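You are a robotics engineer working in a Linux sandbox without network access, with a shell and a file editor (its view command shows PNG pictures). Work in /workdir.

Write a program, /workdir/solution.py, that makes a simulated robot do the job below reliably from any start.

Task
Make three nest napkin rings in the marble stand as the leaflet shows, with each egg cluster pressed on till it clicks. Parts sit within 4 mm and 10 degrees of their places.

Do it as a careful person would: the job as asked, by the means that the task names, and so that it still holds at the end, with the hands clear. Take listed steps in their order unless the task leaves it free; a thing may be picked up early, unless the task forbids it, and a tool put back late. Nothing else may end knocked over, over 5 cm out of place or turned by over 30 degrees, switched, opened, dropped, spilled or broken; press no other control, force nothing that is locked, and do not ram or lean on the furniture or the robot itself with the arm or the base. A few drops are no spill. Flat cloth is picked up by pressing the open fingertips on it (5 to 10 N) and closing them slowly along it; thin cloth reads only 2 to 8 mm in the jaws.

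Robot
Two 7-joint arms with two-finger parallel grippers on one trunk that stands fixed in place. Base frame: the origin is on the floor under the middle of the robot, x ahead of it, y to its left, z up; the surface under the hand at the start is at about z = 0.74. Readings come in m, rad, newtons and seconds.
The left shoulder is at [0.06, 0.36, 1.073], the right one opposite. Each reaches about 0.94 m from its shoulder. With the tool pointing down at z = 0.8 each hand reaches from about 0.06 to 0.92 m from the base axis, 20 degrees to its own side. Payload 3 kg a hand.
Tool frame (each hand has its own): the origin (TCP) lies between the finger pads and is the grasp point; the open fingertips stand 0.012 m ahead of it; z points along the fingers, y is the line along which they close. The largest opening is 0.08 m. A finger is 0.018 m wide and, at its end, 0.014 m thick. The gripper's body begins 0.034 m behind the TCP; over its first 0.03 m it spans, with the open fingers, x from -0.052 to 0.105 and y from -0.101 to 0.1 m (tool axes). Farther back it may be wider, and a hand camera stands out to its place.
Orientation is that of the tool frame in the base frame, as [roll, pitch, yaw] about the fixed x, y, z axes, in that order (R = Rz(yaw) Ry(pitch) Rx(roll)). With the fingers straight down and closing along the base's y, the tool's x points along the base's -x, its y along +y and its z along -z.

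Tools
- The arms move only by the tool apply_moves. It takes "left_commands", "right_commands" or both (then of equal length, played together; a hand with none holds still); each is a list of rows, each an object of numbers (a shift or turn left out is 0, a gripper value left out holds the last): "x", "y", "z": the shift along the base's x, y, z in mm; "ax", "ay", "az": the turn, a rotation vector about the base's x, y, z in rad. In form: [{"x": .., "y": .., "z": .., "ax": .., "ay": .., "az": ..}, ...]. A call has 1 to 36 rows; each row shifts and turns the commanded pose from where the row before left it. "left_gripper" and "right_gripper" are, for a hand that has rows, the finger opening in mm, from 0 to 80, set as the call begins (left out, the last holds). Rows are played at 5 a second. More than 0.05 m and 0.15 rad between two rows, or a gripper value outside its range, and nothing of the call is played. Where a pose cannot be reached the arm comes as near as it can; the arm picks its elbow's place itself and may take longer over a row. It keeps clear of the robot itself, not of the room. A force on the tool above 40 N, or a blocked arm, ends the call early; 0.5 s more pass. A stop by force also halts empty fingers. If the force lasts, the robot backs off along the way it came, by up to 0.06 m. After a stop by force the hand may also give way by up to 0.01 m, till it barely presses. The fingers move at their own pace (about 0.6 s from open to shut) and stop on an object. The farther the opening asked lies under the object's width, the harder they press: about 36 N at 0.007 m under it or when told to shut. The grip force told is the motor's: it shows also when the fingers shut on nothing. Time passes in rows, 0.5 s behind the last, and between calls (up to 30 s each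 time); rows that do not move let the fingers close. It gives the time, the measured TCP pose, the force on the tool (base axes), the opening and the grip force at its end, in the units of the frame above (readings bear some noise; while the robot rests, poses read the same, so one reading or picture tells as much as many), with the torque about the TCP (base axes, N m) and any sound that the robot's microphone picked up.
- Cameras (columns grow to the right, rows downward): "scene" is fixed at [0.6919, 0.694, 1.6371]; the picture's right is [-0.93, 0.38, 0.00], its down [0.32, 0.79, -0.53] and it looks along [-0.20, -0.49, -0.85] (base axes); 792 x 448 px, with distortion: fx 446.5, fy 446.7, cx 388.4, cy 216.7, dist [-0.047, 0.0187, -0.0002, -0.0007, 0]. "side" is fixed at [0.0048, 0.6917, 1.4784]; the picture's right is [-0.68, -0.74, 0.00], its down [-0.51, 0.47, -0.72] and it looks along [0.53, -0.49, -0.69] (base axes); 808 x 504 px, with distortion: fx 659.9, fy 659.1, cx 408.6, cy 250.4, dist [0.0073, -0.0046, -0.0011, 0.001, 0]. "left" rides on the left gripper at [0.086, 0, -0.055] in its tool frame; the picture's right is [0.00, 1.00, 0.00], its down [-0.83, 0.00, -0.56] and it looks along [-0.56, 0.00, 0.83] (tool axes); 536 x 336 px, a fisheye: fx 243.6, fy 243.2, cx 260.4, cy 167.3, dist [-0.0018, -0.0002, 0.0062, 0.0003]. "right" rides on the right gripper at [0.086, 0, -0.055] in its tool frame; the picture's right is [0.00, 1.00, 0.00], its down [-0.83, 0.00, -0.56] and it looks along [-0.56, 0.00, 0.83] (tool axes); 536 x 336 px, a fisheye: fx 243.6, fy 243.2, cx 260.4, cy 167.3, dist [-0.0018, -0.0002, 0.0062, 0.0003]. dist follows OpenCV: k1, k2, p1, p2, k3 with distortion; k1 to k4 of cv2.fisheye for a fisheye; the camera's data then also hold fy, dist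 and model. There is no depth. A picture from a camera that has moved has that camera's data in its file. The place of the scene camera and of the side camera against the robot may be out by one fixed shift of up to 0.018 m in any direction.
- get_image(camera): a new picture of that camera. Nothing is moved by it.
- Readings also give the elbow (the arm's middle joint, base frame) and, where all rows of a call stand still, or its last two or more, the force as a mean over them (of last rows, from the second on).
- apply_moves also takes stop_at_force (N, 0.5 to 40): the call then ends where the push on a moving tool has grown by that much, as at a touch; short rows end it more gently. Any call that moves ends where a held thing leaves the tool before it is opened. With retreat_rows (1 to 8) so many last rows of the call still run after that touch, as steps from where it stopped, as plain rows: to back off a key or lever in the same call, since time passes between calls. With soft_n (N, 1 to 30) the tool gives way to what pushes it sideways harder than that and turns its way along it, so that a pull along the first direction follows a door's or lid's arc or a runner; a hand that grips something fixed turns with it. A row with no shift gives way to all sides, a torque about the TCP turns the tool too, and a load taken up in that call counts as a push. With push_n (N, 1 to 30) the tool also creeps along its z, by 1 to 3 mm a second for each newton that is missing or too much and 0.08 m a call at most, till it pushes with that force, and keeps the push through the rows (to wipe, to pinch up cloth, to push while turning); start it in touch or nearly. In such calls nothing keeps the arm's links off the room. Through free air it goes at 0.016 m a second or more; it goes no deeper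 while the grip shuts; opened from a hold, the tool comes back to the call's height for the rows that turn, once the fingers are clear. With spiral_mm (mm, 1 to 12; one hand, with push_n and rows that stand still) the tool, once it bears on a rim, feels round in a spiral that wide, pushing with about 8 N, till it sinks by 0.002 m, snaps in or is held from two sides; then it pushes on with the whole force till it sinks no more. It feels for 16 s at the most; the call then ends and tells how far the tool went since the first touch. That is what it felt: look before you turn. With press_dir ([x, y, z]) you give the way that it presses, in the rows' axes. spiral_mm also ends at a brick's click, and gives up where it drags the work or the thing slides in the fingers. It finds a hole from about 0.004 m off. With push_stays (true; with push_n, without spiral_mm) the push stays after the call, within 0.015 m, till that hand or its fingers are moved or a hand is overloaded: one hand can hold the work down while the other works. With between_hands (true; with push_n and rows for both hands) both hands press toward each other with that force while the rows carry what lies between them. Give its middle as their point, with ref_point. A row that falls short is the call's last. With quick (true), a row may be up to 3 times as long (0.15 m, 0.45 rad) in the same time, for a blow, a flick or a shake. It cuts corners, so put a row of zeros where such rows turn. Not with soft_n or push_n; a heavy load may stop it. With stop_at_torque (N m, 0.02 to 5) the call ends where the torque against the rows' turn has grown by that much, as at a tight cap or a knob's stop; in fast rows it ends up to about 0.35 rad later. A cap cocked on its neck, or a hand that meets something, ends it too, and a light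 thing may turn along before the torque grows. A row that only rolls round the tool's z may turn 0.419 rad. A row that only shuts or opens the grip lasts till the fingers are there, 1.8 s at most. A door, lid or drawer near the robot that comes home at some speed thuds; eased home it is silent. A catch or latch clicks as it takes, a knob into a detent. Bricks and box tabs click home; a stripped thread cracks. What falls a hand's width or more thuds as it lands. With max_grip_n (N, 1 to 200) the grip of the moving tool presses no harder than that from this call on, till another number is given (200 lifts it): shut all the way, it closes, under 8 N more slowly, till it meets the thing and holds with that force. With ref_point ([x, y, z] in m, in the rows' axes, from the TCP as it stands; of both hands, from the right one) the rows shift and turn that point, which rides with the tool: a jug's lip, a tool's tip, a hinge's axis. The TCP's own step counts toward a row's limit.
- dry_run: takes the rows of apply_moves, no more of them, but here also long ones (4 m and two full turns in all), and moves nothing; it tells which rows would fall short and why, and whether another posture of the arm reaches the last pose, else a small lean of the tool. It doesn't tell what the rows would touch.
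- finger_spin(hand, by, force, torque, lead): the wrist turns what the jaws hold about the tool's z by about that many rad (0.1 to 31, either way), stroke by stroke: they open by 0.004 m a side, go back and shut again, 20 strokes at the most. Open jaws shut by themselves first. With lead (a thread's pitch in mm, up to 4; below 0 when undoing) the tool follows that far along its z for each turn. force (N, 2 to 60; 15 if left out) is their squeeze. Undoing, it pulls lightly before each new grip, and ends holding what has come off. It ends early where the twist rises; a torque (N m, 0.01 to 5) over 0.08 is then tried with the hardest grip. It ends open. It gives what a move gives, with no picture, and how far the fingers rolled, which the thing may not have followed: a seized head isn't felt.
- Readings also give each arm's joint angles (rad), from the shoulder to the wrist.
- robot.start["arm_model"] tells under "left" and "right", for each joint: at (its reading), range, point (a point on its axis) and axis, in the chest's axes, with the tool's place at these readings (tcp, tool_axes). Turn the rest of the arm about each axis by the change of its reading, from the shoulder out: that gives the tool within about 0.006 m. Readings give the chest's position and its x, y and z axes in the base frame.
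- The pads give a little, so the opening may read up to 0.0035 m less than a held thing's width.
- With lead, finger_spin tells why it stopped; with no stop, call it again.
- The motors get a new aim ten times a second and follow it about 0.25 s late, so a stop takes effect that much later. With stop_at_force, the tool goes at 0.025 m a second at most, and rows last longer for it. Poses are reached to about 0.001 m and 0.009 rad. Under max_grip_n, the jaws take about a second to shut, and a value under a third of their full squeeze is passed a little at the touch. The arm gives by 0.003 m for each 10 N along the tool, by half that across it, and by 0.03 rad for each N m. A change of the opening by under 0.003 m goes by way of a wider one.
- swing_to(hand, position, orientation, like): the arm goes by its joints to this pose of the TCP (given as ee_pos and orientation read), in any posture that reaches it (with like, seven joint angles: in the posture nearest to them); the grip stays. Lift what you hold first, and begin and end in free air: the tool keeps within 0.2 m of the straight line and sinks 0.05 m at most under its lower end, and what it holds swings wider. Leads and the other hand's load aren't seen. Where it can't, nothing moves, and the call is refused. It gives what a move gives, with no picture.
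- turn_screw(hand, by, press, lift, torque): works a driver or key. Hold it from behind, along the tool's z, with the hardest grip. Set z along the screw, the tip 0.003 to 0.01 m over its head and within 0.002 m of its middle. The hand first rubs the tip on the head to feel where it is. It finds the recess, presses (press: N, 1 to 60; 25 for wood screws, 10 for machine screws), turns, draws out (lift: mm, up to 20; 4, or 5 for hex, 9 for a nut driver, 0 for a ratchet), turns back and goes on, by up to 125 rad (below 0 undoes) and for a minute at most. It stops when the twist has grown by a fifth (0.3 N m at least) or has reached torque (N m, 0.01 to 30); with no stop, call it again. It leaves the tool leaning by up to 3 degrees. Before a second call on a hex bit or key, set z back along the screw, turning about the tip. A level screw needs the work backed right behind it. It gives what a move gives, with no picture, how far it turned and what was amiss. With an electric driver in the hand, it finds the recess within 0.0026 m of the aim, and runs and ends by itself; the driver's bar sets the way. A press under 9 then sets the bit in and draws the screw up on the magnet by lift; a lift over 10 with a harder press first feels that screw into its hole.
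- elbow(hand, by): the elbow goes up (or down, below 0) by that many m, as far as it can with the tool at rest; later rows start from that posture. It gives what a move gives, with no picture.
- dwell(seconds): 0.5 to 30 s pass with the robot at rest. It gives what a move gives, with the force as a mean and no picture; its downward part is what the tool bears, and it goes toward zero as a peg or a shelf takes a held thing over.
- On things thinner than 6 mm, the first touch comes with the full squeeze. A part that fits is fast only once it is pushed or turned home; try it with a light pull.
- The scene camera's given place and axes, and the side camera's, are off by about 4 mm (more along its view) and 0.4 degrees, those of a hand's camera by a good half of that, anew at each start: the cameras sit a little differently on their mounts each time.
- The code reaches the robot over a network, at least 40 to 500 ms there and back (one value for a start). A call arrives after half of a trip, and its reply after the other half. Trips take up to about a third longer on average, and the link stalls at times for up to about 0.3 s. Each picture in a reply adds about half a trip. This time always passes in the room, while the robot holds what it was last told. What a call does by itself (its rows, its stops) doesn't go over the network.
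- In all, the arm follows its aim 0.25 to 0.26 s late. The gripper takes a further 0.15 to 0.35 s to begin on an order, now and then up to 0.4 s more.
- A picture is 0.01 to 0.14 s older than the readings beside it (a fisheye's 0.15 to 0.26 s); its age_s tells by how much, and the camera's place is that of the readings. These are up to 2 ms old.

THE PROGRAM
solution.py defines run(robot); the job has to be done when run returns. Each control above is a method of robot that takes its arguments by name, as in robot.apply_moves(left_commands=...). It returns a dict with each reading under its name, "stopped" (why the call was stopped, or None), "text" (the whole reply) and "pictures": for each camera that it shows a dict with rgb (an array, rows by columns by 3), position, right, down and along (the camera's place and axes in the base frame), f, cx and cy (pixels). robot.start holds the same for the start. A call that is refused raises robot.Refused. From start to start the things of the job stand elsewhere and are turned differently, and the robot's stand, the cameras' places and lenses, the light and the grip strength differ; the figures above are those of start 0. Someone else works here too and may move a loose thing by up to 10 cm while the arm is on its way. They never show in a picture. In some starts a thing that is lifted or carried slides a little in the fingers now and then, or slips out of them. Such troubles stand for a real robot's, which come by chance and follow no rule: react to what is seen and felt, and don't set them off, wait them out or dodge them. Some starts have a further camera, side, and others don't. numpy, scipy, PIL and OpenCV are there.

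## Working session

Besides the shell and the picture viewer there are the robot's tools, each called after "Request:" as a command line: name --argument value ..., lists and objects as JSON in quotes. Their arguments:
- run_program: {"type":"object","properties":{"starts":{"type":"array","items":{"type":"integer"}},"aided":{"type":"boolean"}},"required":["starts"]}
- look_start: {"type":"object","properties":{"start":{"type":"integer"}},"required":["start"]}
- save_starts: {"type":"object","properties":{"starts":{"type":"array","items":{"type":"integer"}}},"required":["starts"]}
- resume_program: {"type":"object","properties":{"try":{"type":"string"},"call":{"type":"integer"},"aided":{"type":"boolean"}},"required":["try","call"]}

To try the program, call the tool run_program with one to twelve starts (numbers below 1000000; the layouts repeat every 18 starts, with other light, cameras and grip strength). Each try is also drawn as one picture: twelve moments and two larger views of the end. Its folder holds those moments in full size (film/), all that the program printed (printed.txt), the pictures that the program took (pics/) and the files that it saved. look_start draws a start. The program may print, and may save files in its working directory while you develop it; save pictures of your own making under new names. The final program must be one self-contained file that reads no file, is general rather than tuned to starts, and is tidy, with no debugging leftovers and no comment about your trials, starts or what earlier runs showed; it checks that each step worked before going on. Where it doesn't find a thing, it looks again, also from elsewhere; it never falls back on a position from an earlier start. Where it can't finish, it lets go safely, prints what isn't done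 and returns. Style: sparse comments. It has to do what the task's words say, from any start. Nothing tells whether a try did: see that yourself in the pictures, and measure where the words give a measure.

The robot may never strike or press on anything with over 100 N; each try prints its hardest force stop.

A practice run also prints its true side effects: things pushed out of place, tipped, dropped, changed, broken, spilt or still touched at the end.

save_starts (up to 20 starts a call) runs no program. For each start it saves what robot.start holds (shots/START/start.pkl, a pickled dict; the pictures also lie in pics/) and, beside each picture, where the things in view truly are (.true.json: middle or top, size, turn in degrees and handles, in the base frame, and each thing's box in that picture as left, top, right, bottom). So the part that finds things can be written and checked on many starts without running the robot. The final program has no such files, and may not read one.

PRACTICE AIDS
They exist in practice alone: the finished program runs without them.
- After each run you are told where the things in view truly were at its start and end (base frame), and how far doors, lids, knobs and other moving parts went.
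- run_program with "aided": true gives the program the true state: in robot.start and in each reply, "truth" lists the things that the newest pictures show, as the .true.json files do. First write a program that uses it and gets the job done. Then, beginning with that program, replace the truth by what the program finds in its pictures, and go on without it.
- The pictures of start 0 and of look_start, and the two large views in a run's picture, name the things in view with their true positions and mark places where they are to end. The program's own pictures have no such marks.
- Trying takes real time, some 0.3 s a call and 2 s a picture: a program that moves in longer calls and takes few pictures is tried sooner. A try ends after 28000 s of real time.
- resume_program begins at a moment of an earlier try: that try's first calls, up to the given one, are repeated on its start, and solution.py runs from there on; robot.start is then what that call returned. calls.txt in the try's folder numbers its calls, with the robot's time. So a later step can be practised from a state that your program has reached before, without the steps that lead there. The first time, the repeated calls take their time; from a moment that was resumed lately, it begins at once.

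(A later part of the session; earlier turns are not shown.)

Request:
run_program --starts '[56,58,59,60,63,64,66,67]' --aided true

```text
start 56: the program ran to its end; ended at 1237 s after 648 calls; force stops 0; side effects: none; picture: runs/024_start56/film.png
truly, at the start (base frame, m): marble stand middle [0.578, 0.223, 0.751], turned 104.0 degrees; steel hoop middle [0.604, 0.552, 0.773], turned 67.0 degrees; fern sprig middle [0.444, 0.241, 0.744], turned -71.0 degrees; twig nest middle [0.522, -0.025, 0.747], turned -99.0 degrees; steel hoop middle [0.539, 0.421, 0.773], turned -116.0 degrees; fern sprig middle [0.718, 0.461, 0.744], turned -99.0 degrees; twig nest middle [0.469, -0.18, 0.747], turned 42.0 degrees; steel hoop middle [0.743, 0.252, 0.773], turned -98.0 degrees; fern sprig middle [0.355, 0.358, 0.744], turned 165.0 degrees; twig nest middle [0.738, 0.157, 0.747], turned -29.0 degrees; egg cluster middle [0.464, 0.124, 0.753], turned -58.0 degrees; egg cluster middle [0.634, 0.008, 0.753], turned 56.0 degrees; egg cluster middle [0.69, 0.282, 0.753], turned -172.0 degrees; bud vase middle [0.97, -0.31, 0.815], turned -70.0 degrees
truly, at the end (base frame, m): marble stand middle [0.578, 0.223, 0.751], turned 104.0 degrees; steel hoop middle [0.553, 0.319, 0.784], turned 104.0 degrees; fern sprig middle [0.553, 0.319, 0.803], turned -75.0 degrees; twig nest middle [0.554, 0.319, 0.814], turned -55.0 degrees; steel hoop middle [0.602, 0.126, 0.784], turned -76.0 degrees; fern sprig middle [0.578, 0.222, 0.803], turned -64.0 degrees; twig nest middle [0.469, -0.18, 0.747], turned 42.0 degrees; steel hoop middle [0.578, 0.222, 0.784], turned -76.0 degrees; fern sprig middle [0.602, 0.126, 0.803], turned 104.0 degrees; twig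 nest middle [0.445, 0.048, 0.747], turned -167.0 degrees; egg cluster middle [0.464, 0.124, 0.753], turned -58.0 degrees; egg cluster middle [0.634, 0.008, 0.753], turned 56.0 degrees; egg cluster middle [0.69, 0.282, 0.753], turned -172.0 degrees
exam hoop 0.25 t65 42
exam hoop 0.30 t121 56
exam hoop 0.28 t115 72
put down 110
INJ hoop d27 h72 122
exam hoop 0.60 t0 163
exam hoop 0.72 t91 178
exam egg  0.66 t2 193
put down 225
a stray hoop has been put down anew
exam hoop 0.66 t0 271
INJ nest d19 h90 428
exam nest 0.41 t166 463
put down 517
a stray nest has been put down anew
exam nest 0.48 t165 554
put down 611
a stray nest has been put down anew
row 1 steps farther than a row can; nothing moved
row 1 steps farther than a row can; nothing moved
row 1 steps farther than a row can; nothing moved
row 1 steps farther than a row can; nothing moved
the left hand didn't get to where it was sent
the left hand didn't get to where it was sent
the left hand didn't get to where it was sent
the left hand didn't get to where it was sent
the left hand didn't get to where it was sent
the left hand didn't get to where it was sent
Not done: ring 1 lacks its egg cluster.
Not done: ring 2 lacks its nest, egg cluster.
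Not done: ring 3 lacks its nest, egg cluster.
calls 648 pics 122 clock 1236.8 cpu 173

start 58: the program ran to its end; ended at 935 s after 503 calls; force stops 0; side effects: none; picture: runs/024_start58/film.png
truly, at the start (base frame, m): marble stand middle [0.604, 0.135, 0.751], turned 11.0 degrees; steel hoop middle [0.471, -0.003, 0.773], turned 28.0 degrees; fern sprig middle [0.803, 0.427, 0.744], turned 4.0 degrees; twig nest middle [0.772, -0.051, 0.747], turned -127.0 degrees; steel hoop middle [0.56, 0.243, 0.773], turned 149.0 degrees; fern sprig middle [0.722, 0.427, 0.744], turned 28.0 degrees; twig nest middle [0.605, 0.011, 0.747], turned -99.0 degrees; steel hoop middle [0.758, 0.335, 0.773], turned -160.0 degrees; fern sprig middle [0.569, 0.518, 0.744], turned -165.0 degrees; twig nest middle [0.528, -0.193, 0.747], turned 51.0 degrees; egg cluster middle [0.423, -0.064, 0.753], turned 117.0 degrees; egg cluster middle [0.88, -0.166, 0.753], turned 123.0 degrees; egg cluster middle [0.689, -0.287, 0.753], turned 160.0 degrees
truly, at the end (base frame, m): marble stand middle [0.604, 0.135, 0.751], turned 11.0 degrees; steel hoop middle [0.603, 0.136, 0.784], turned -169.0 degrees; fern sprig middle [0.603, 0.136, 0.803], turned 10.0 degrees; twig nest middle [0.703, 0.154, 0.814], turned -129.0 degrees; steel hoop middle [0.506, 0.116, 0.784], turned -169.0 degrees; fern sprig middle [0.506, 0.117, 0.803], turned 11.0 degrees; twig nest middle [0.506, 0.117, 0.814], turned -118.0 degrees; steel hoop middle [0.703, 0.154, 0.784], turned -170.0 degrees; fern sprig middle [0.703, 0.154, 0.803], turned -169.0 degrees; twig nest middle [0.603, 0.135, 0.814], turned 92.0 degrees; egg cluster middle [0.508, 0.117, 0.825], turned 10.0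 degrees; egg cluster middle [0.605, 0.136, 0.825], turned 11.0 degrees; egg cluster middle [0.705, 0.155, 0.825], turned 12.0 degrees
INJ nest d62 h99 205
exam nest 0.58 t2 238
tw 2; tw 1; tw 2; INJ egg cluster d58 h90 315
exam egg  0.70 t1 353
tw 1; tw 1; tw 0; put down 383
put down 455
a stray egg cluster has been put down anew
tw 1; tw 1; tw 0; calls 503 pics 106 clock 934.5 cpu 82

start 59: the program ran to its end; ended at 1549 s after 932 calls; force stops 0; side effects: none; picture: runs/024_start59/film.png
truly, at the start (base frame, m): marble stand middle [0.601, 0.101, 0.751], turned -90.0 degrees; steel hoop middle [0.454, 0.248, 0.773], turned 129.0 degrees; fern sprig middle [0.745, 0.421, 0.744], turned 0.0 degrees; twig nest middle [0.654, -0.181, 0.747], turned 81.0 degrees; steel hoop middle [0.7, 0.385, 0.773], turned 82.0 degrees; fern sprig middle [0.588, 0.327, 0.744], turned 165.0 degrees; twig nest middle [0.614, -0.308, 0.747], turned -26.0 degrees; steel hoop middle [0.529, 0.07, 0.773], turned 66.0 degrees; fern sprig middle [0.622, 0.474, 0.744], turned 134.0 degrees; twig nest middle [0.694, 0.221, 0.747], turned -82.0 degrees; egg cluster middle [0.533, -0.076, 0.753], turned 85.0 degrees; egg cluster middle [0.512, -0.213, 0.753], turned 8.0 degrees; egg cluster middle [0.697, 0.072, 0.753], turned -16.0 degrees
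truly, at the end (base frame, m): marble stand middle [0.601, 0.101, 0.751], turned -90.0 degrees; steel hoop middle [0.602, 0.2, 0.784], turned 90.0 degrees; fern sprig middle [0.601, 0.0, 0.803], turned 90.0 degrees; twig nest middle [0.601, 0.101, 0.814], turned 110.0 degrees; steel hoop middle [0.601, 0.101, 0.784], turned 90.0 degrees; fern sprig middle [0.601, 0.199, 0.803], turned -90.0 degrees; twig nest middle [0.601, 0.199, 0.814], turned 3.0 degrees; steel hoop middle [0.6, 0.0, 0.784], turned -90.0 degrees; fern sprig middle [0.601, 0.1, 0.803], turned 92.0 degrees; twig nest middle [0.601, 0.0, 0.814], turned -142.0 degrees; egg cluster middle [0.601, 0.099, 0.825], turned -91.0 degrees; egg cluster middle [0.602, 0.198, 0.825], turned -91.0 degrees; egg cluster middle [0.6, -0.002, 0.825], turned -90.0 degrees
INJ hoop d49 h83 84
exam hoop 0.64 t90 116
put down 194
a stray hoop has been put down anew
exam hoop 0.64 t90 234
put down 253
a stray hoop has been put down anew
exam hoop 0.54 t0 286
INJ fern d38 h90 345
exam fern 0.78 t16 377
the fingers didn't get hold of the fern
exam fern 0.77 t15 448
the fingers didn't get hold of the fern
exam fern 0.78 t15 519
the fingers didn't get hold of the fern
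exam fern 0.77 t15 582
the fingers didn't get hold of the fern
exam fern 0.77 t29 655
put down 713
a stray fern has been put down anew
exam fern 0.54 t1 747
tw 2; calls 932 pics 168 clock 1548.9 cpu 215

start 60: the program ran to its end; ended at 2271 s after 1262 calls; force stops 0; side effects: none; picture: runs/024_start60/film.png
truly, at the start (base frame, m): marble stand middle [0.624, 0.121, 0.751], turned -87.0 degrees; steel hoop middle [0.479, 0.416, 0.773], turned 147.0 degrees; fern sprig middle [0.396, 0.257, 0.744], turned -73.0 degrees; twig nest middle [0.603, -0.133, 0.747], turned -90.0 degrees; steel hoop middle [0.545, 0.341, 0.773], turned -172.0 degrees; fern sprig middle [0.642, 0.398, 0.744], turned 101.0 degrees; twig nest middle [0.508, 0.058, 0.747], turned -4.0 degrees; steel hoop middle [0.727, 0.005, 0.773], turned -106.0 degrees; fern sprig middle [0.508, 0.178, 0.744], turned -172.0 degrees; twig nest middle [0.597, -0.283, 0.747], turned -125.0 degrees; egg cluster middle [0.743, -0.243, 0.753], turned -14.0 degrees; egg cluster middle [0.675, -0.116, 0.753], turned -180.0 degrees; egg cluster middle [0.503, -0.253, 0.753], turned 99.0 degrees
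truly, at the end (base frame, m): marble stand middle [0.624, 0.121, 0.751], turned -87.0 degrees; steel hoop middle [0.619, 0.219, 0.784], turned 93.0 degrees; fern sprig middle [0.623, 0.121, 0.803], turned -86.0 degrees; twig nest middle [0.618, 0.22, 0.814], turned -56.0 degrees; steel hoop middle [0.624, 0.12, 0.784], turned 93.0 degrees; fern sprig middle [0.618, 0.22, 0.803], turned 93.0 degrees; twig nest middle [0.623, 0.12, 0.814], turned -63.0 degrees; steel hoop middle [0.63, 0.02, 0.784], turned -87.0 degrees; fern sprig middle [0.63, 0.02, 0.803], turned -88.0 degrees; twig nest middle [0.63, 0.02, 0.814], turned -47.0 degrees; egg cluster middle [0.63, 0.018, 0.825], turned -87.0 degrees; egg cluster middle [0.624, 0.119, 0.825], turned -86.0 degrees; egg cluster middle [0.619, 0.217, 0.825], turned -87.0 degrees
INJ nest d11 h92 225
exam nest 0.52 t33 266
the right hand didn't get to where it was sent
exam nest 0.51 t34 362
the right hand didn't get to where it was sent
exam nest 0.52 t30 432
put down 495
a stray nest has been put down anew
exam nest 0.48 t3 551
tw -3; tw -0; tw -13; tw -4; the right hand didn't get to where it was sent
exam nest 0.50 t2 685
tw -2; tw -0; tw -5; tw -2; INJ egg cluster d30 h96 828
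exam egg  0.55 t68 911
put down 964
a stray egg cluster has been put down anew
exam egg  0.62 t92 1060
put down 1091
a stray egg cluster has been put down anew
exam egg  0.66 t1 1188
tw -1; tw -0; tw -2; calls 1262 pics 170 clock 2270.6 cpu 160

start 63: the program ran to its end; ended at 1357 s after 929 calls; force stops 0; side effects: none; picture: runs/024_start63/film.png
truly, at the start (base frame, m): marble stand middle [0.59, 0.35, 0.751], turned 88.0 degrees; steel hoop middle [0.67, 0.279, 0.773], turned -69.0 degrees; fern sprig middle [0.513, 0.103, 0.744], turned -137.0 degrees; twig nest middle [0.732, -0.112, 0.747], turned 53.0 degrees; steel hoop middle [0.751, 0.342, 0.773], turned 81.0 degrees; fern sprig middle [0.415, 0.428, 0.744], turned 160.0 degrees; twig nest middle [0.447, -0.044, 0.747], turned -21.0 degrees; steel hoop middle [0.623, 0.146, 0.773], turned -60.0 degrees; fern sprig middle [0.43, 0.307, 0.744], turned -119.0 degrees; twig nest middle [0.726, 0.028, 0.747], turned -106.0 degrees; egg cluster middle [0.653, 0.012, 0.753], turned 173.0 degrees; egg cluster middle [0.562, -0.005, 0.753], turned -9.0 degrees; egg cluster middle [0.742, 0.174, 0.753], turned 79.0 degrees; bud vase middle [0.97, -0.31, 0.815], turned -70.0 degrees
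truly, at the end (base frame, m): marble stand middle [0.59, 0.357, 0.751], turned 89.0 degrees; steel hoop middle [0.589, 0.355, 0.784], turned -91.0 degrees; fern sprig middle [0.587, 0.256, 0.803], turned -90.0 degrees; twig nest middle [0.588, 0.256, 0.814], turned 77.0 degrees; steel hoop middle [0.588, 0.256, 0.784], turned 89.0 degrees; fern sprig middle [0.59, 0.356, 0.803], turned -93.0 degrees; twig nest middle [0.59, 0.356, 0.814], turned 37.0 degrees; steel hoop middle [0.591, 0.456, 0.784], turned -91.0 degrees; fern sprig middle [0.591, 0.456, 0.803], turned -90.0 degrees; twig nest middle [0.591, 0.456, 0.814], turned -107.0 degrees; egg cluster middle [0.591, 0.454, 0.825], turned -92.0 degrees; egg cluster middle [0.589, 0.353, 0.825], turned -91.0 degrees; egg cluster middle [0.588, 0.254, 0.825], turned -90.0 degrees
put down 90
INJ nest d44 h99 237
exam nest 0.51 t121 269
the fingers didn't get hold of the nest
exam nest 0.62 t1 344
tw 0; tw 1; tw 0; INJ egg cluster d5 h102 402
exam egg  0.71 t26 440
put down 837
a stray egg cluster has been put down anew
exam egg  0.72 t2 868
tw -0; tw -3; tw 0; calls 929 pics 119 clock 1356.9 cpu 108

start 64: the program ran to its end; ended at 1089 s after 509 calls; force stops 0; side effects: none; picture: runs/024_start64/film.png
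truly, at the start (base frame, m): marble stand middle [0.605, 0.2, 0.751], turned -90.0 degrees; steel hoop middle [0.451, 0.329, 0.773], turned -10.0 degrees; fern sprig middle [0.711, 0.369, 0.744], turned -54.0 degrees; twig nest middle [0.711, 0.034, 0.747], turned 79.0 degrees; steel hoop middle [0.707, 0.162, 0.773], turned 36.0 degrees; fern sprig middle [0.519, 0.423, 0.744], turned 35.0 degrees; twig nest middle [0.733, 0.267, 0.747], turned -152.0 degrees; steel hoop middle [0.762, 0.505, 0.773], turned 77.0 degrees; fern sprig middle [0.481, 0.186, 0.744], turned -35.0 degrees; twig nest middle [0.847, -0.116, 0.747], turned 29.0 degrees; egg cluster middle [0.552, -0.044, 0.753], turned 146.0 degrees; egg cluster middle [0.646, -0.013, 0.753], turned 156.0 degrees; egg cluster middle [0.612, -0.189, 0.753], turned 95.0 degrees; leaflet middle [0.905, 0.256, 0.873], turned -91.0 degrees
truly, at the end (base frame, m): marble stand middle [0.605, 0.2, 0.751], turned -90.0 degrees; steel hoop middle [0.605, 0.299, 0.784], turned -91.0 degrees; fern sprig middle [0.605, 0.2, 0.803], turned -90.0 degrees; twig nest middle [0.711, 0.034, 0.747], turned 79.0 degrees; steel hoop middle [0.605, 0.2, 0.784], turned 90.0 degrees; fern sprig middle [0.545, 0.267, 0.744], turned 16.0 degrees; twig nest middle [0.733, 0.267, 0.747], turned -152.0 degrees; steel hoop middle [0.604, 0.099, 0.784], turned -90.0 degrees; fern sprig middle [0.604, 0.299, 0.803], turned 88.0 degrees; twig nest middle [0.847, -0.116, 0.747], turned 29.0 degrees; egg cluster middle [0.552, -0.044, 0.753], turned 146.0 degrees; egg cluster middle [0.646, -0.013, 0.753], turned 156.0 degrees; egg cluster middle [0.612, -0.189, 0.753], turned 95.0 degrees
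tw 6; tw -2; INJ fern d31 h92 142
exam fern 0.61 t1 172
tw -2; the fern is no longer where it was
exam fern 0.69 t0 221
tw -2; no fern was found that a hand can take
tw -2; tw 1; no fern was found that a hand can take
tw -2; tw 1; no fern was found that a hand can take
tw -2; tw 0; no fern was found that a hand can take
tw -2; tw 0; no fern was found that a hand can take
tw -2; tw 1; no fern was found that a hand can take
tw -2; tw 0; no fern was found that a hand can take
tw -1; tw 0; no fern was found that a hand can take
tw -2; tw 0; no fern was found that a hand can take
tw -2; tw 0; no fern was found that a hand can take
tw -1; tw 1; no fern was found that a hand can take
tw -2; tw 0; no fern was found that a hand can take
Not done: ring 1 lacks its nest, egg cluster.
Not done: ring 2 lacks its nest, egg cluster.
Not done: ring 3 lacks its fern, nest, egg cluster.
calls 509 pics 149 clock 1089.3 cpu 154

start 66: the program ran to its end; ended at 1131 s after 639 calls; force stops 0; side effects: none; picture: runs/024_start66/film.png
truly, at the start (base frame, m): marble stand middle [0.649, 0.195, 0.751], turned -88.0 degrees; steel hoop middle [0.795, 0.226, 0.773], turned -93.0 degrees; fern sprig middle [0.674, 0.425, 0.744], turned 104.0 degrees; twig nest middle [0.82, -0.003, 0.747], turned 96.0 degrees; steel hoop middle [0.473, 0.152, 0.773], turned -49.0 degrees; fern sprig middle [0.505, 0.32, 0.744], turned -88.0 degrees; twig nest middle [0.515, -0.141, 0.747], turned -79.0 degrees; steel hoop middle [0.785, 0.317, 0.773], turned 56.0 degrees; fern sprig middle [0.4, 0.436, 0.744], turned -50.0 degrees; twig nest middle [0.735, -0.176, 0.747], turned 90.0 degrees; egg cluster middle [0.779, 0.163, 0.753], turned -177.0 degrees; egg cluster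 middle [0.738, -0.002, 0.753], turned -76.0 degrees; egg cluster middle [0.483, 0.046, 0.753], turned 118.0 degrees
truly, at the end (base frame, m): marble stand middle [0.649, 0.195, 0.751], turned -88.0 degrees; steel hoop middle [0.648, 0.196, 0.784], turned -88.0 degrees; fern sprig middle [0.652, 0.095, 0.803], turned 92.0 degrees; twig nest middle [0.652, 0.094, 0.814], turned 110.0 degrees; steel hoop middle [0.645, 0.294, 0.784], turned -88.0 degrees; fern sprig middle [0.645, 0.294, 0.803], turned -88.0 degrees; twig nest middle [0.645, 0.294, 0.814], turned -37.0 degrees; steel hoop middle [0.652, 0.094, 0.784], turned 92.0 degrees; fern sprig middle [0.648, 0.196, 0.803], turned -87.0 degrees; twig nest middle [0.648, 0.196, 0.814], turned 63.0 degrees; egg cluster middle [0.645, 0.292, 0.825], turned -88.0 degrees; egg cluster middle [0.652, 0.092, 0.825], turned -89.0 degrees; egg cluster middle [0.648, 0.194, 0.825], turned -88.0 degrees
INJ hoop d27 h71 83
exam hoop 0.55 t0 114
put down 192
a stray hoop has been put down anew
exam hoop 0.55 t1 233
the fern is no longer where it was
exam fern 0.74 t0 293
INJ nest d72 h108 433
exam nest 0.54 t1 465
tw -0; tw -0; tw -2; put down 495
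a stray nest has been put down anew
exam nest 0.57 t1 539
tw 1; tw 1; tw 0; calls 639 pics 130 clock 1130.8 cpu 136

start 67: the program ran to its end; ended at 2057 s after 1121 calls; force stops 0; side effects: none; picture: runs/024_start67/film.png
truly, at the start (base frame, m): marble stand middle [0.615, 0.206, 0.751], turned 169.0 degrees; steel hoop middle [0.576, 0.031, 0.773], turned -62.0 degrees; fern sprig middle [0.371, 0.467, 0.744], turned -126.0 degrees; twig nest middle [0.353, -0.037, 0.747], turned 38.0 degrees; steel hoop middle [0.561, 0.307, 0.773], turned 9.0 degrees; fern sprig middle [0.709, 0.56, 0.744], turned -125.0 degrees; twig nest middle [0.586, -0.136, 0.747], turned -152.0 degrees; steel hoop middle [0.755, 0.414, 0.773], turned -123.0 degrees; fern sprig middle [0.557, 0.398, 0.744], turned 112.0 degrees; twig nest middle [0.75, 0.011, 0.747], turned -102.0 degrees; egg cluster middle [0.622, -0.038, 0.753], turned 167.0 degrees; egg cluster middle [0.666, 0.041, 0.753], turned 144.0 degrees; egg cluster middle [0.724, -0.142, 0.753], turned -157.0 degrees; leaflet middle [0.907, 0.164, 0.873], turned -90.0 degrees; bud vase middle [0.97, -0.36, 0.815], turned -70.0 degrees
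truly, at the end (base frame, m): marble stand middle [0.615, 0.206, 0.751], turned 169.0 degrees; steel hoop middle [0.517, 0.225, 0.784], turned -11.0 degrees; fern sprig middle [0.616, 0.207, 0.803], turned 168.0 degrees; twig nest middle [0.517, 0.225, 0.814], turned 84.0 degrees; steel hoop middle [0.713, 0.187, 0.784], turned -12.0 degrees; fern sprig middle [0.517, 0.225, 0.803], turned 168.0 degrees; twig nest middle [0.712, 0.187, 0.814], turned 72.0 degrees; steel hoop middle [0.616, 0.207, 0.784], turned -11.0 degrees; fern sprig middle [0.712, 0.187, 0.803], turned -11.0 degrees; twig nest middle [0.616, 0.207, 0.814], turned -143.0 degrees; egg cluster middle [0.519, 0.225, 0.825], turned -11.0 degrees; egg cluster middle [0.617, 0.206, 0.825], turned -11.0 degrees; egg cluster middle [0.715, 0.186, 0.825], turned -12.0 degrees
the hoop slipped out of the fingers
exam hoop 0.65 t0 77
INJ hoop d41 h94 116
exam hoop 0.74 t90 146
put down 172
a stray hoop has been put down anew
exam hoop 0.55 t0 210
the fern slipped out of the fingers
exam fern 0.70 t1 299
INJ nest d37 h89 372
exam nest 0.46 t167 408
the nest slipped out of the fingers
exam nest 0.47 t167 457
put down 509
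a stray nest has been put down anew
exam nest 0.47 t176 541
the nest slipped out of the fingers
exam nest 0.56 t1 699
tw -7; tw 0; tw -0; tw -0; miss egg cluster 873
miss egg cluster 893
the egg cluster won't go into its place
put down 911
tw -1; tw 0; tw 1; miss egg cluster 1023
calls 1121 pics 174 clock 2056.7 cpu 191
```

```bash
cd /workdir; grep -n -A14 'a stray nest' runs/024_start56/log.txt | tail -15 | cut -c1-210; tail -12 runs/024_start56/log.txt | cut -c1-210; grep -B9 'a stray nest' runs/024_start56/log.txt | tail -10 | cut -c1-210
```

```text
734:[611 1197s] SETBACK a stray nest has been put down anew
735-[612 1199s]     l 6 [ 0.  0. 97.] {} -> [448.9  34.3 882.5] gap 67.9 F [-0.3, -0.6, 0.7] q3 1.107 elb 0.4235  
736-[614 1203s]     l 6 [-13.9  87.7  -0.4] {} -> [432.8 119.8 881.2] gap 67.9 F [-0.6, 0.5, -0.2] q3 0.628 elb 0.3666  
737-[616 1206s]     l 6 [-11.3  74.4  48.3] {} -> [423.6 195.4 928.5] gap 67.9 F [-0.7, -0.4, 0.6] q3 0.819 elb 0.3509  
738-[618 1209s]     l 6 [-11.1  68.7  63.1] {} -> [412.6 253.  982.1] gap 67.9 F [-0.8, -0.5, 0.5] q3 0.686 elb 0.3188  ['left hand out of reach, approached as far as the arm can: row 5 (row 5: joint 6, 7 at it
739-[620 1211s]     l 6 [-11.5  79.5  72.9] {} -> [412.4 255.  983.3] gap 67.9 F [0.4, 0.1, 0.0] q3 0.679 elb 0.3177  ['left hand out of reach, approached as far as the arm can: row 1 (row 1: joint 6, 7 at its 
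740-[624 1214s]     l 6 [-11.   72.5  64.9] {} -> [411.6 258.2 983.3] gap 67.9 F [-0.7, -0.4, 0.3] q3 0.672 elb 0.3189  ['left hand out of reach, approached as far as the arm can: row 1 (row 1: joint 6, 7 at it
741-[628 1217s]     l 6 [-10.8  71.4  64.9] {} -> [410.8 261.2 984.1] gap 67.9 F [-0.4, 0.0, 0.4] q3 0.67 elb 0.317  ['left hand out of reach, approached as far as the arm can: row 1 (row 1: joint 6, 7 at its e
742-[632 1220s]     l 6 [-10.5  70.6  64.3] {} -> [410.1 267.  984.2] gap 67.9 F [0.1, -0.5, 0.0] q3 0.658 elb 0.3136  ['left hand out of reach, approached as far as the arm can: row 2 (row 2: joint 6, 7 at its
743-[635 1223s]     l 3 [0.  0.  4.7] {} -> [409.6 267.4 988. ] gap 67.9 F [0.4, -0.2, -0.8] q3 0.59 elb 0.3195  
744-[637 1225s]     l 13 [-30.4 203.1 192.2] {} -> [409.6 267.4 987.9] gap 67.9 F [-1.1, 0.0, -0.1] q3 0.59 elb 0.3195  ['left hand out of reach, approached as far as the arm can: row 1 (row 1: joint 6, 7 at it
745-[637 1225s] SETBACK the left hand didn't get to where it was sent
746-[639 1227s]     l 13 [-30.  202.8 193. ] {} -> [408.3 270.  989. ] gap 67.9 F [-0.1, 0.0, -0.1] q3 0.583 elb 0.3185  ['left hand out of reach, approached as far as the arm can: row 2 (row 2: joint 6, 7 at i
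747-[639 1227s] SETBACK the left hand didn't get to where it was sent
748-[641 1229s]     l 12 [-28.7 200.2 191.9] {} -> [407.7 274.  990. ] gap 67.9 F [0.9, -0.7, -0.4] q3 0.574 elb 0.3182  ['left hand out of reach, approached as far as the arm can: row 2 (row 2: joint 6, 7 at i
[637 1225s] SETBACK the left hand didn't get to where it was sent
[639 1227s]     l 13 [-30.  202.8 193. ] {} -> [408.3 270.  989. ] gap 67.9 F [-0.1, 0.0, -0.1] q3 0.583 elb 0.3185  ['left hand out of reach, approached as far as the arm can: row 2 (row 2: joint 6, 7 at its e
[639 1227s] SETBACK the left hand didn't get to where it was sent
[641 1229s]     l 12 [-28.7 200.2 191.9] {} -> [407.7 274.  990. ] gap 67.9 F [0.9, -0.7, -0.4] q3 0.574 elb 0.3182  ['left hand out of reach, approached as far as the arm can: row 2 (row 2: joint 6, 7 at its e
[641 1229s] SETBACK the left hand didn't get to where it was sent
[642 1230s]     l 3 [0.  0.  6.9] {} -> [408.3 273.5 992.8] gap 67.9 F [0.1, 0.4, -0.3] q3 0.531 elb 0.3212  ['left hand out of reach, approached as far as the arm can: row 3 (row 3: joint 6, 7 at its end (1 is
[644 1232s]     l 12 [-28.7 196.7 188.1] {} -> [408.7 274.5 993.9] gap 67.9 F [-0.3, 1.1, 0.4] q3 0.529 elb 0.3228  ['left hand out of reach, approached as far as the arm can: row 1 (row 1: joint 6, 7 at its en
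[644 1232s] SETBACK the left hand didn't get to where it was sent
[646 1235s]     l 12 [-29.1 195.7 187. ] {} -> [408.4 278.3 994.6] gap 67.9 F [0.2, 0.3, 1.0] q3 0.517 elb 0.3177  ['left hand out of reach, approached as far as the arm can: row 2 (row 2: joint 6, 7 at its end
[646 1235s] SETBACK the left hand didn't get to where it was sent
[648 1237s]     l 12 [-28.8 191.9 186.3] {} -> [406.6 281.6 995.5] gap 67.9 F [-0.1, -0.5, 0.3] q3 0.508 elb 0.3168  ['left hand out of reach, approached as far as the arm can: row 2 (row 2: joint 6, 7 at its e
[648 1237s] SETBACK the left hand didn't get to where it was sent
[605 1188s]     l 10 [-36.2  -1.8 -24.4] {} -> [448.   33.2 821.1] gap 50.1 F [0.4, 0.6, -0.3] q3 0.822 elb 0.359  
[606 1189s]     l 4 [  0.   -0.1 -15. ] {} -> [449.   31.1 806.1] gap 50.1 F [-0.2, -0.6, 0.3] q3 0.771 elb 0.3511  
[607 1189s] look 121 left [449.1  30.7  65.3] yaw -72.1 tilt 32.8 bias [-0.6  0.  -0.2] [ 0.2  0.  -0. ]
[607 1189s] fit nest [449.2  30.8  63.5] yaw 15.7 tilt 98.2 off [-0.1  0.1 -2.6] rot [-0.   9.5 -0. ] score 0.15 e 0.60 c 0.17 n 104
[608 1191s]     l 4 [ -0.2  -1.  -26.6] {} -> [448.8  32.1 779.4] gap 50.1 F [0.2, 0.5, 0.8] q3 0.803 elb 0.3971  
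[609 1194s]     l 14 [  0.   0. -20.] {'stop_at_force': 3} -> [448.3  33.3 768.3] gap 50.1 F [-0.4, 0.9, -2.0] q3 0.78 elb 0.3927 stopped in row 9 (left hand): the force on the tool changed by as much as was as
[610 1196s]     l 4 [0. 0. 0.] {'left_gripper': 67.5} -> [448.4  33.3 768.6] gap 67.9 F [0.7, 0.3, 0.5] q3 0.784 elb 0.3944  
[611 1197s]     l 3 [ 0.   0.  15.4] {} -> [447.9  32.5 783.6] gap 67.9 F [-0.4, 0.1, 0.9] q3 0.813 elb 0.3985  
[611 1197s] PUT DOWN
[611 1197s] SETBACK a stray nest has been put down anew
```

```bash
cd /workdir; cat > solution.py <<'EOF'
import numpy as np
def run(robot):
    def show(o): print(np.round(o['left_joint angles'],2), np.round(o['left_elbow'],2), np.round(o['left_ee_pos'],3), np.round(o['left_orientation'],2), o['stopped'], o['clock'], [l[:200] for l in o['text'].split('\n') if not l.startswith(('left_','right_','chest','clock','truth','stopped'))][:3])
    show(robot.start); print(np.round(robot.start.get('arm_model',{}).get('left',{}).get('range',[]),2).tolist())
    like=[0,-0.65,0,2.7,0,1.08,0]
    for p in ([0.41,0.27,1.0],[0.45,0.25,1.1],[0.38,0.47,1.18]):
        try: show(robot.swing_to(hand='left', position=p, orientation=[np.pi,0,np.pi], like=like)); break
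        except robot.Refused as e: print(e)
EOF
grep -B4 "didn't get to where" runs/024_start60/log.txt | cut -c1-330 | head -16
```

```text
[321 603s]     r 11 [-2.6 -0.2 16.3] {'right_gripper': 67.5} -> [577.6  -6.6 892.7] gap 67.7 F [-0.9, -0.7, -0.7] q3 -0.11 elb -0.246  
[322 605s]     r 5 [  0.2  -0.5 -67.5] {} -> [578.9  -7.2 825. ] gap 67.7 F [0.5, 0.2, -0.8] q3 -0.108 elb -0.2214  
[323 606s]     r 3 [-0.2 -0.1  0. ] {} -> [579.   -7.1 825. ] gap 67.7 F [0.0, 0.1, -0.2] q3 -0.108 elb -0.2214  
[324 609s]     r 20 [  0.   0. -60.] {'stop_at_force': 4} -> [577.5  -6.9 803.2] gap 67.7 F [-1.2, -0.2, 1.7] q3 -0.096 elb -0.2185 stopped in row 10 (right hand): the force on the tool changed by as much as was asked; the commanded pose now lies on the row's line, as far along as the tool got 
[324 609s] SETBACK the right hand didn't get to where it was sent
--
[391 722s]     r 10 [-3.2  0.4 16.5] {'right_gripper': 67.5} -> [576.5  -6.2 893.4] gap 68.1 F [-0.6, 1.1, -0.3] q3 -0.072 elb -0.2394  
[392 724s]     r 5 [  0.2  -0.4 -68.1] {} -> [575.4  -6.9 825.4] gap 68.1 F [-0.1, 0.3, 0.6] q3 -0.113 elb -0.2113  
[393 726s]     r 3 [0.4 0.1 0. ] {} -> [576.6  -6.9 825.1] gap 68.1 F [-0.5, -0.9, 0.3] q3 -0.113 elb -0.2095  
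[394 728s]     r 21 [  0.    0.  -60.1] {'stop_at_force': 4} -> [578.   -5.9 807.5] gap 68.1 F [-1.0, 0.1, 1.7] q3 -0.11 elb -0.2044 stopped in row 8 (right hand): the force on the tool changed by as much as was asked; the commanded pose now lies on the row's line, as far along as the tool got 
[394 728s] SETBACK the right hand didn't get to where it was sent
--
[598 1073s] fit nest [496.2  48.5   0. ] yaw 119.8 tilt 0.0 off [-0.1  0.1 -0. ] rot [0. 0. 0.] score 0.44 e 0.52 c 0.60 n 133
[598 1073s] APPROACH True nest [496.2  48.5   0. ] yaw 119.8 tilt 0.0 right  [496.2  48.5  14.5] yaw 99.8 tilt 0.0
[599 1075s]     r 3 [-0.7  2.4  0. ] {} -> [494.1  51.1 799. ] gap 69.7 F [-0.4, -0.2, 0.1] q3 0.377 elb -0.2427  
[600 1079s]     r 15 [  0.    0.  -42.9] {'stop_at_force': 4} -> [494.2  51.2 753.1] gap 69.7 F [0.2, 0.2, -0.7] q3 0.328 elb -0.2263  
```

Request:
resume_program --try "024_start56" --call 637

```text
start 56: the program ran to its end; ended at 1232 s after 1 calls; force stops 0; side effects: none; picture: runs/025_start56/film.png
truly, at the start (base frame, m): marble stand middle [0.578, 0.223, 0.751], turned 104.0 degrees; steel hoop middle [0.604, 0.552, 0.773], turned 67.0 degrees; fern sprig middle [0.444, 0.241, 0.744], turned -71.0 degrees; twig nest middle [0.522, -0.025, 0.747], turned -99.0 degrees; steel hoop middle [0.539, 0.421, 0.773], turned -116.0 degrees; fern sprig middle [0.718, 0.461, 0.744], turned -99.0 degrees; twig nest middle [0.469, -0.18, 0.747], turned 42.0 degrees; steel hoop middle [0.743, 0.252, 0.773], turned -98.0 degrees; fern sprig middle [0.355, 0.358, 0.744], turned 165.0 degrees; twig nest middle [0.738, 0.157, 0.747], turned -29.0 degrees; egg cluster middle [0.464, 0.124, 0.753], turned -58.0 degrees; egg cluster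 middle [0.634, 0.008, 0.753], turned 56.0 degrees; egg cluster middle [0.69, 0.282, 0.753], turned -172.0 degrees; bud vase middle [0.97, -0.31, 0.815], turned -70.0 degrees
truly, at the end (base frame, m): marble stand middle [0.578, 0.223, 0.751], turned 104.0 degrees; steel hoop middle [0.554, 0.319, 0.784], turned 104.0 degrees; fern sprig middle [0.553, 0.319, 0.803], turned -99.0 degrees; twig nest middle [0.554, 0.319, 0.814], turned -54.0 degrees; steel hoop middle [0.602, 0.126, 0.784], turned -76.0 degrees; fern sprig middle [0.577, 0.223, 0.803], turned -71.0 degrees; twig nest middle [0.469, -0.18, 0.747], turned 42.0 degrees; steel hoop middle [0.577, 0.223, 0.784], turned -76.0 degrees; fern sprig middle [0.602, 0.126, 0.803], turned 105.0 degrees; twig nest middle [0.727, 0.309, 0.747], turned -42.0 degrees; egg cluster middle [0.464, 0.124, 0.753], turned -58.0 degrees; egg cluster middle [0.634, 0.008, 0.753], turned 56.0 degrees; egg cluster middle [0.69, 0.282, 0.753], turned -170.0 degrees
[-0.6  -0.24  0.58  2.52 -2.51 -0.58  2.05] [0.08 0.32 1.4 ] [0.408 0.274 0.989] [3.12 0.38 2.56] None 1227.1 ['left hand out of reach, approached as far as the arm can: row 2 (row 2: joint 6, 7 at its end (1 is at the shoulder); short by 0.016 m and 0.035 rad)', "left joints allow a turn about the tool's z of: [5.934, 0.0]"]
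[[-2.86, 2.86], [-1.73, 1.73], [-2.86, 2.86], [0.1, 3.04], [-2.86, 2.86], [-0.58, 3.12], [-3.65, 2.08]]
[ 0.07 -0.49  0.19  2.76  0.12  0.87  0.16] [-0.02  0.35  1.39] [0.41 0.27 1.  ] [ 3.14  0.   -3.14] None 1231.5 []
```

```bash
cd /workdir; grep -B12 "didn't get to where" runs/024_start60/log.txt | cut -c1-200 | tail -13; grep -E 'fit (egg|ring3)|LOWER egg|stop_at_force|] look' runs/024_start67/log.txt | sed -n '/^\[85[0-9] /,/^\[89[0-9] /p' | cut -c1-175 | head -14; grep -E 'fit (egg|ring3)|LOWER egg' runs/024_start67/log.txt | tail -14 | cut -c1-175
```

```text
[592 1062s] TWIST -3.7547679728775725
[593 1066s]     r 13 [-67.7  14.4  -9.7] {'right_gripper': 70.0} -> [560.6  34.7 880.8] gap 69.7 F [0.1, 0.0, 0.4] q3 0.281 elb -0.2491  
[594 1069s]     r 13 [-67.3  13.3   0.1] {'right_gripper': 70.0} -> [492.4  48.5 881.1] gap 69.7 F [-0.3, 0.3, 0.3] q3 0.463 elb -0.2626  
[595 1069s] look 99 right [493.3  48.5 139.8] yaw 99.7 tilt 0.3 bias [ 0.1 -0.9  0.4] [ 0.1  0.1 -0. ]
[595 1069s] fit nest [496.2  48.4   0. ] yaw 119.8 tilt 0.0 off [ 1.1 -1.5 -0. ] rot [0. 0. 0.] score 0.53 e 0.55 c 0.67 n 132
[596 1072s]     r 5 [  2.1   0.  -56. ] {'right_gripper': 70.0} -> [493.4  48.3 824.8] gap 69.7 F [0.4, 0.2, 0.9] q3 0.405 elb -0.2477  
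[597 1073s]     r 4 [  0.5   0.  -27.3] {'right_gripper': 70.0} -> [496.2  46.2 800.1] gap 69.7 F [0.2, -0.9, 0.4] q3 0.377 elb -0.2462  
[598 1073s] look 100 right [496.9  46.1  58.5] yaw 99.8 tilt 0.1 bias [ 0.3 -0.6  0.7] [ 0.1  0.  -0. ]
[598 1073s] fit nest [496.2  48.5   0. ] yaw 119.8 tilt 0.0 off [-0.1  0.1 -0. ] rot [0. 0. 0.] score 0.44 e 0.52 c 0.60 n 133
[598 1073s] APPROACH True nest [496.2  48.5   0. ] yaw 119.8 tilt 0.0 right  [496.2  48.5  14.5] yaw 99.8 tilt 0.0
[599 1075s]     r 3 [-0.7  2.4  0. ] {} -> [494.1  51.1 799. ] gap 69.7 F [-0.4, -0.2, 0.1] q3 0.377 elb -0.2427  
[600 1079s]     r 15 [  0.    0.  -42.9] {'stop_at_force': 4} -> [494.2  51.2 753.1] gap 69.7 F [0.2, 0.2, -0.7] q3 0.328 elb -0.2263  
[600 1079s] SETBACK the right hand didn't get to where it was sent
[855 1607s] look 152 left [515.7 229.  125.2] yaw 18.3 tilt 0.2 bias [-0.7  0.2 -0.1] [-0.  -0.1 -0. ]
[855 1607s] fit egg cluster [518.4 227.6  94.8] yaw -10.7 tilt 0.8 off [-1.4  0.   8.4] rot [ 0. -1. -1.] score 0.61 e 0.61 c 1.00 n 82
[855 1607s] fit ring3 [517.1 227.3   0. ] yaw -10.1 tilt 0.0 off [-0.2 -0.3 -0. ] rot [ 0.   0.  -1.4] score 0.63 e 0.63 c 0.74 n 157
[858 1613s]     l 12 [  0.    0.  -13.9] {'stop_at_force': 4} -> [515.6 227.7 847.2] gap 26.5 F [-0.7, 0.3, 1.5] q3 2.463 elb 0.2642 stopped in row 7 (left hand): the force on
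[861 1618s]     l 12 [  0.    0.  -13.8] {'stop_at_force': 4} -> [514.5 230.3 842.5] gap 26.5 F [0.1, 0.6, 1.4] q3 2.464 elb 0.2613 stopped in row 11 (left hand): the force on
[862 1621s]     l 7 [ 0.   0.  -6.5] {'stop_at_force': 12} -> [515.3 230.2 842.2] gap 26.5 F [-0.9, 0.9, 4.2] q3 2.463 elb 0.2587 stopped in row 7 (left hand): the force on th
[865 1626s]     l 12 [  0.    0.  -13.8] {'stop_at_force': 4} -> [513.7 227.1 847.1] gap 26.5 F [-0.7, 0.6, 0.6] q3 2.438 elb 0.2581 stopped in row 7 (left hand): the force on
[868 1631s]     l 12 [  0.    0.  -13.8] {'stop_at_force': 4} -> [515.4 228.5 843.1] gap 26.5 F [-0.1, 0.2, 1.1] q3 2.44 elb 0.2567 stopped in row 10 (left hand): the force on
[869 1634s]     l 8 [ 0.   0.  -7.1] {'stop_at_force': 12} -> [516.6 228.9 842. ] gap 26.5 F [-0.7, 1.7, 4.0] q3 2.436 elb 0.2545 stopped in row 8 (left hand): the force on th
[872 1639s]     l 12 [  0.    0.  -13.9] {'stop_at_force': 4} -> [513.3 228.7 846.7] gap 26.5 F [0.8, 0.0, 1.0] q3 2.419 elb 0.2556 stopped in row 7 (left hand): the force on 
[873 1640s] LOWER egg cluster False [-1.   0.4  8.9]
[876 1643s] look 153 left [514.  229.1 134. ] yaw 17.4 tilt 1.2 bias [-0.8  0.4 -0. ] [-0. -0. -0.]
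[876 1643s] fit egg cluster [516.4 227.5 103.7] yaw -11.1 tilt 0.0 off [-0.1  0.1 -0.1] rot [ 0.  -0.2 -0.4] score 0.54 e 0.54 c 0.98 n 82
[876 1643s] fit ring3 [517.6 226.1   0. ] yaw -10.3 tilt 0.0 off [-0.2 -1.3  0. ] rot [ 0.  -0.  -1.3] score 0.59 e 0.59 c 0.81 n 165
[1023 1888s] LOWER egg cluster False [-1.4  0.1  9.3]
[1026 1891s] fit egg cluster [516.9 225.7 102.8] yaw -11.8 tilt 0.9 off [ 0.3 -0.  -0.2] rot [-0.   0.7  0.3] score 0.81 e 0.81 c 1.00 n 77
[1026 1891s] fit ring3 [517.6 225.8   0. ] yaw -10.4 tilt 0.0 off [ 0.2  0.1 -0. ] rot [-0.  -0.  -0.9] score 0.59 e 0.59 c 0.84 n 166
[1030 1899s] LOWER egg cluster True [1.  0.1 0.4]
[1039 1913s] fit egg cluster [666.9  40.    0. ] yaw 143.7 tilt 0.0 off [1.1 2.5 0. ] rot [ 0.  -0.  -0.6] score 0.75 e 0.75 c 1.00 n 101
[1042 1916s] fit egg cluster [667.2  40.3   0. ] yaw 143.9 tilt 0.0 off [-0.4 -0.1 -0. ] rot [ 0.   0.  -0.2] score 0.79 e 0.79 c 1.00 n 102
[1064 1956s] fit egg cluster [615.7 206.7 103.5] yaw -12.0 tilt 0.6 off [-0.5  0.2 -0.3] rot [-0. -1.  1.] score 0.78 e 0.78 c 0.93 n 79
[1064 1956s] fit ring3 [615.7 207.    0. ] yaw -11.3 tilt 0.0 off [ 0.7 -0.1  0. ] rot [-0.  0.  0.] score 0.44 e 0.44 c 0.87 n 181
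[1068 1964s] LOWER egg cluster True [ 0.6 -0.8 -0.4]
[1081 1984s] fit egg cluster [ 726.3 -140.5    0. ] yaw -156.7 tilt 0.0 off [-2.2 -2.4 -0.9] rot [ 0.5  0.  -1.1] score 0.55 e 0.55 c 0.95 n 108
[1084 1988s] fit egg cluster [ 726.3 -140.8    0. ] yaw -156.3 tilt 0.0 off [0.  0.3 0. ] rot [ 0.1  0.  -0.3] score 0.70 e 0.70 c 0.98 n 100
[1105 2027s] fit egg cluster [714.4 187.8 102.9] yaw -11.8 tilt 0.6 off [0.3 0.3 0.1] rot [-0.   0.7  0.3] score 0.73 e 0.73 c 1.00 n 83
[1105 2027s] fit ring3 [713.2 187.2   0. ] yaw -11.2 tilt 0.0 off [ 0.3 -0.6  0.1] rot [ 0.   0.  -0.1] score 0.49 e 0.49 c 0.94 n 114
[1109 2036s] LOWER egg cluster True [ 0.4 -0.2 -0.1]
```

```bash
cd /workdir; grep -E 'fit (egg|ring3)|LOWER egg|stop_at_force|] look' runs/024_start67/log.txt | awk '{n=substr($1,2)+0; if((n>876&&n<895)||(n>1000&&n<1031)) print}' | sed 's/stopped in row \([0-9]*\).*/ROW \1/' | cut -c1-150; awk '{for(i=1;i<=NF;i++) if($i=="q3" && $3=="l") {q=$(i+1); if ((q>1.5||q<-1.5)!=s) {s=!s; print $1,$2,q}}}' runs/024_start67/log.txt; for f in runs/024*/log.txt; do grep -h ' l [0-9]* \[' $f | sed 's/.*q3 \([-0-9.]*\) elb \([-0-9.]*\).*/\2 \1/' | sort -n | tail -1; done | xargs
```

```text
[879 1648s]     l 12 [  0.    0.  -13.9] {'stop_at_force': 4} -> [515.3 226.7 847.4] gap 26.5 F [0.6, 0.2, 1.2] q3 2.393 elb 0.2538 ROW 6
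[882 1654s]     l 12 [  0.   0. -14.] {'stop_at_force': 4} -> [515.6 229.  842.7] gap 26.3 F [0.0, 0.4, 1.7] q3 2.398 elb 0.2509 ROW 11
[883 1656s]     l 7 [ 0.   0.  -6.7] {'stop_at_force': 12} -> [515.5 229.4 841.7] gap 26.6 F [-0.1, 0.4, 4.2] q3 2.396 elb 0.2483 ROW 7
[886 1661s]     l 12 [  0.    0.  -13.7] {'stop_at_force': 4} -> [514.  225.5 847.3] gap 26.6 F [-0.2, -0.1, 0.9] q3 2.372 elb 0.2523 ROW 5
[889 1666s]     l 12 [  0.   0. -14.] {'stop_at_force': 4} -> [516.5 226.  847.2] gap 26.6 F [0.1, -0.4, 0.7] q3 2.368 elb 0.2494 ROW 7
[892 1670s]     l 12 [  0.    0.  -13.9] {'stop_at_force': 4} -> [513.5 228.3 846.6] gap 26.6 F [0.5, 0.5, 0.5] q3 2.36 elb 0.2515 ROW 7
[893 1672s] LOWER egg cluster False [-1.3  1.1  8.8]
[1007 1862s] look 166 left [517.2 228.6 126.5] yaw 18.5 tilt 0.2 bias [-0.7  0.3 -0.4] [-0.1 -0.  -0. ]
[1007 1862s] fit egg cluster [518.2 226.8 103.9] yaw -12.1 tilt 0.0 off [ 0.   0.2 -0.3] rot [-0.   0.4  0.6] score 0.77 e 0.77 c 1.00 n 78
[1007 1862s] fit ring3 [517.9 225.8   0. ] yaw -11.0 tilt 0.0 off [-0.2 -0.7 -0. ] rot [-0.   0.  -0.2] score 0.66 e 0.66 c 0.78 n 168
[1010 1868s]     l 12 [  0.    0.  -14.1] {'stop_at_force': 4} -> [516.9 226.8 838.5] gap 27.5 F [-0.2, -0.1, -0.3] q3 2.412 elb 0.2461 ROW 8
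[1013 1873s]     l 12 [  0.   0. -14.] {'stop_at_force': 4} -> [516.5 228.2 839.2] gap 27.5 F [0.2, 0.4, 0.7] q3 2.402 elb 0.2459 ROW 7
[1016 1877s]     l 12 [  0.    0.  -14.1] {'stop_at_force': 4} -> [516.3 226.2 838.8] gap 27.5 F [0.0, 0.4, 0.0] q3 2.405 elb 0.2444 ROW 7
[1019 1882s]     l 12 [  0.    0.  -13.9] {'stop_at_force': 4} -> [518.1 226.9 839.5] gap 27.5 F [-0.6, 0.1, 0.2] q3 2.391 elb 0.2429 ROW 6
[1022 1887s]     l 12 [  0.   0. -14.] {'stop_at_force': 4} -> [515.1 227.1 839.1] gap 27.5 F [-0.4, -0.1, 0.0] q3 2.384 elb 0.242 ROW 7
[1023 1888s] LOWER egg cluster False [-1.4  0.1  9.3]
[1026 1891s] look 167 left [516.2 227.7 125.2] yaw 19.1 tilt 0.0 bias [-0.3  0.1 -0.3] [-0.1 -0.   0. ]
[1026 1891s] fit egg cluster [516.9 225.7 102.8] yaw -11.8 tilt 0.9 off [ 0.3 -0.  -0.2] rot [-0.   0.7  0.3] score 0.81 e 0.81 c 1.00 n 77
[1026 1891s] fit ring3 [517.6 225.8   0. ] yaw -10.4 tilt 0.0 off [ 0.2  0.1 -0. ] rot [-0.  -0.  -0.9] score 0.59 e 0.59 c 0.84 n 166
[1029 1897s]     l 12 [  0.   0. -14.] {'stop_at_force': 4} -> [517.2 227.4 835.5] gap 27.5 F [-0.2, -0.1, -0.8] q3 2.379 elb 0.2338 ROW 8
[1030 1899s]     l 8 [ 0.   0.  -7.8] {'stop_at_force': 12} -> [517.4 227.6 835.1] gap 27.5 F [-0.6, -0.2, 0.8] q3 2.377 elb 0.2356 ROW 6
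[1030 1899s] LOWER egg cluster True [1.  0.1 0.4]
[617 1202s] 2.44
0.4651 -0.478 0.4373 0.017 0.4955 -0.572 0.5517 2.471 0.4513 0.326 0.4497 0.4 0.4337 0.234 0.5663 2.44
```

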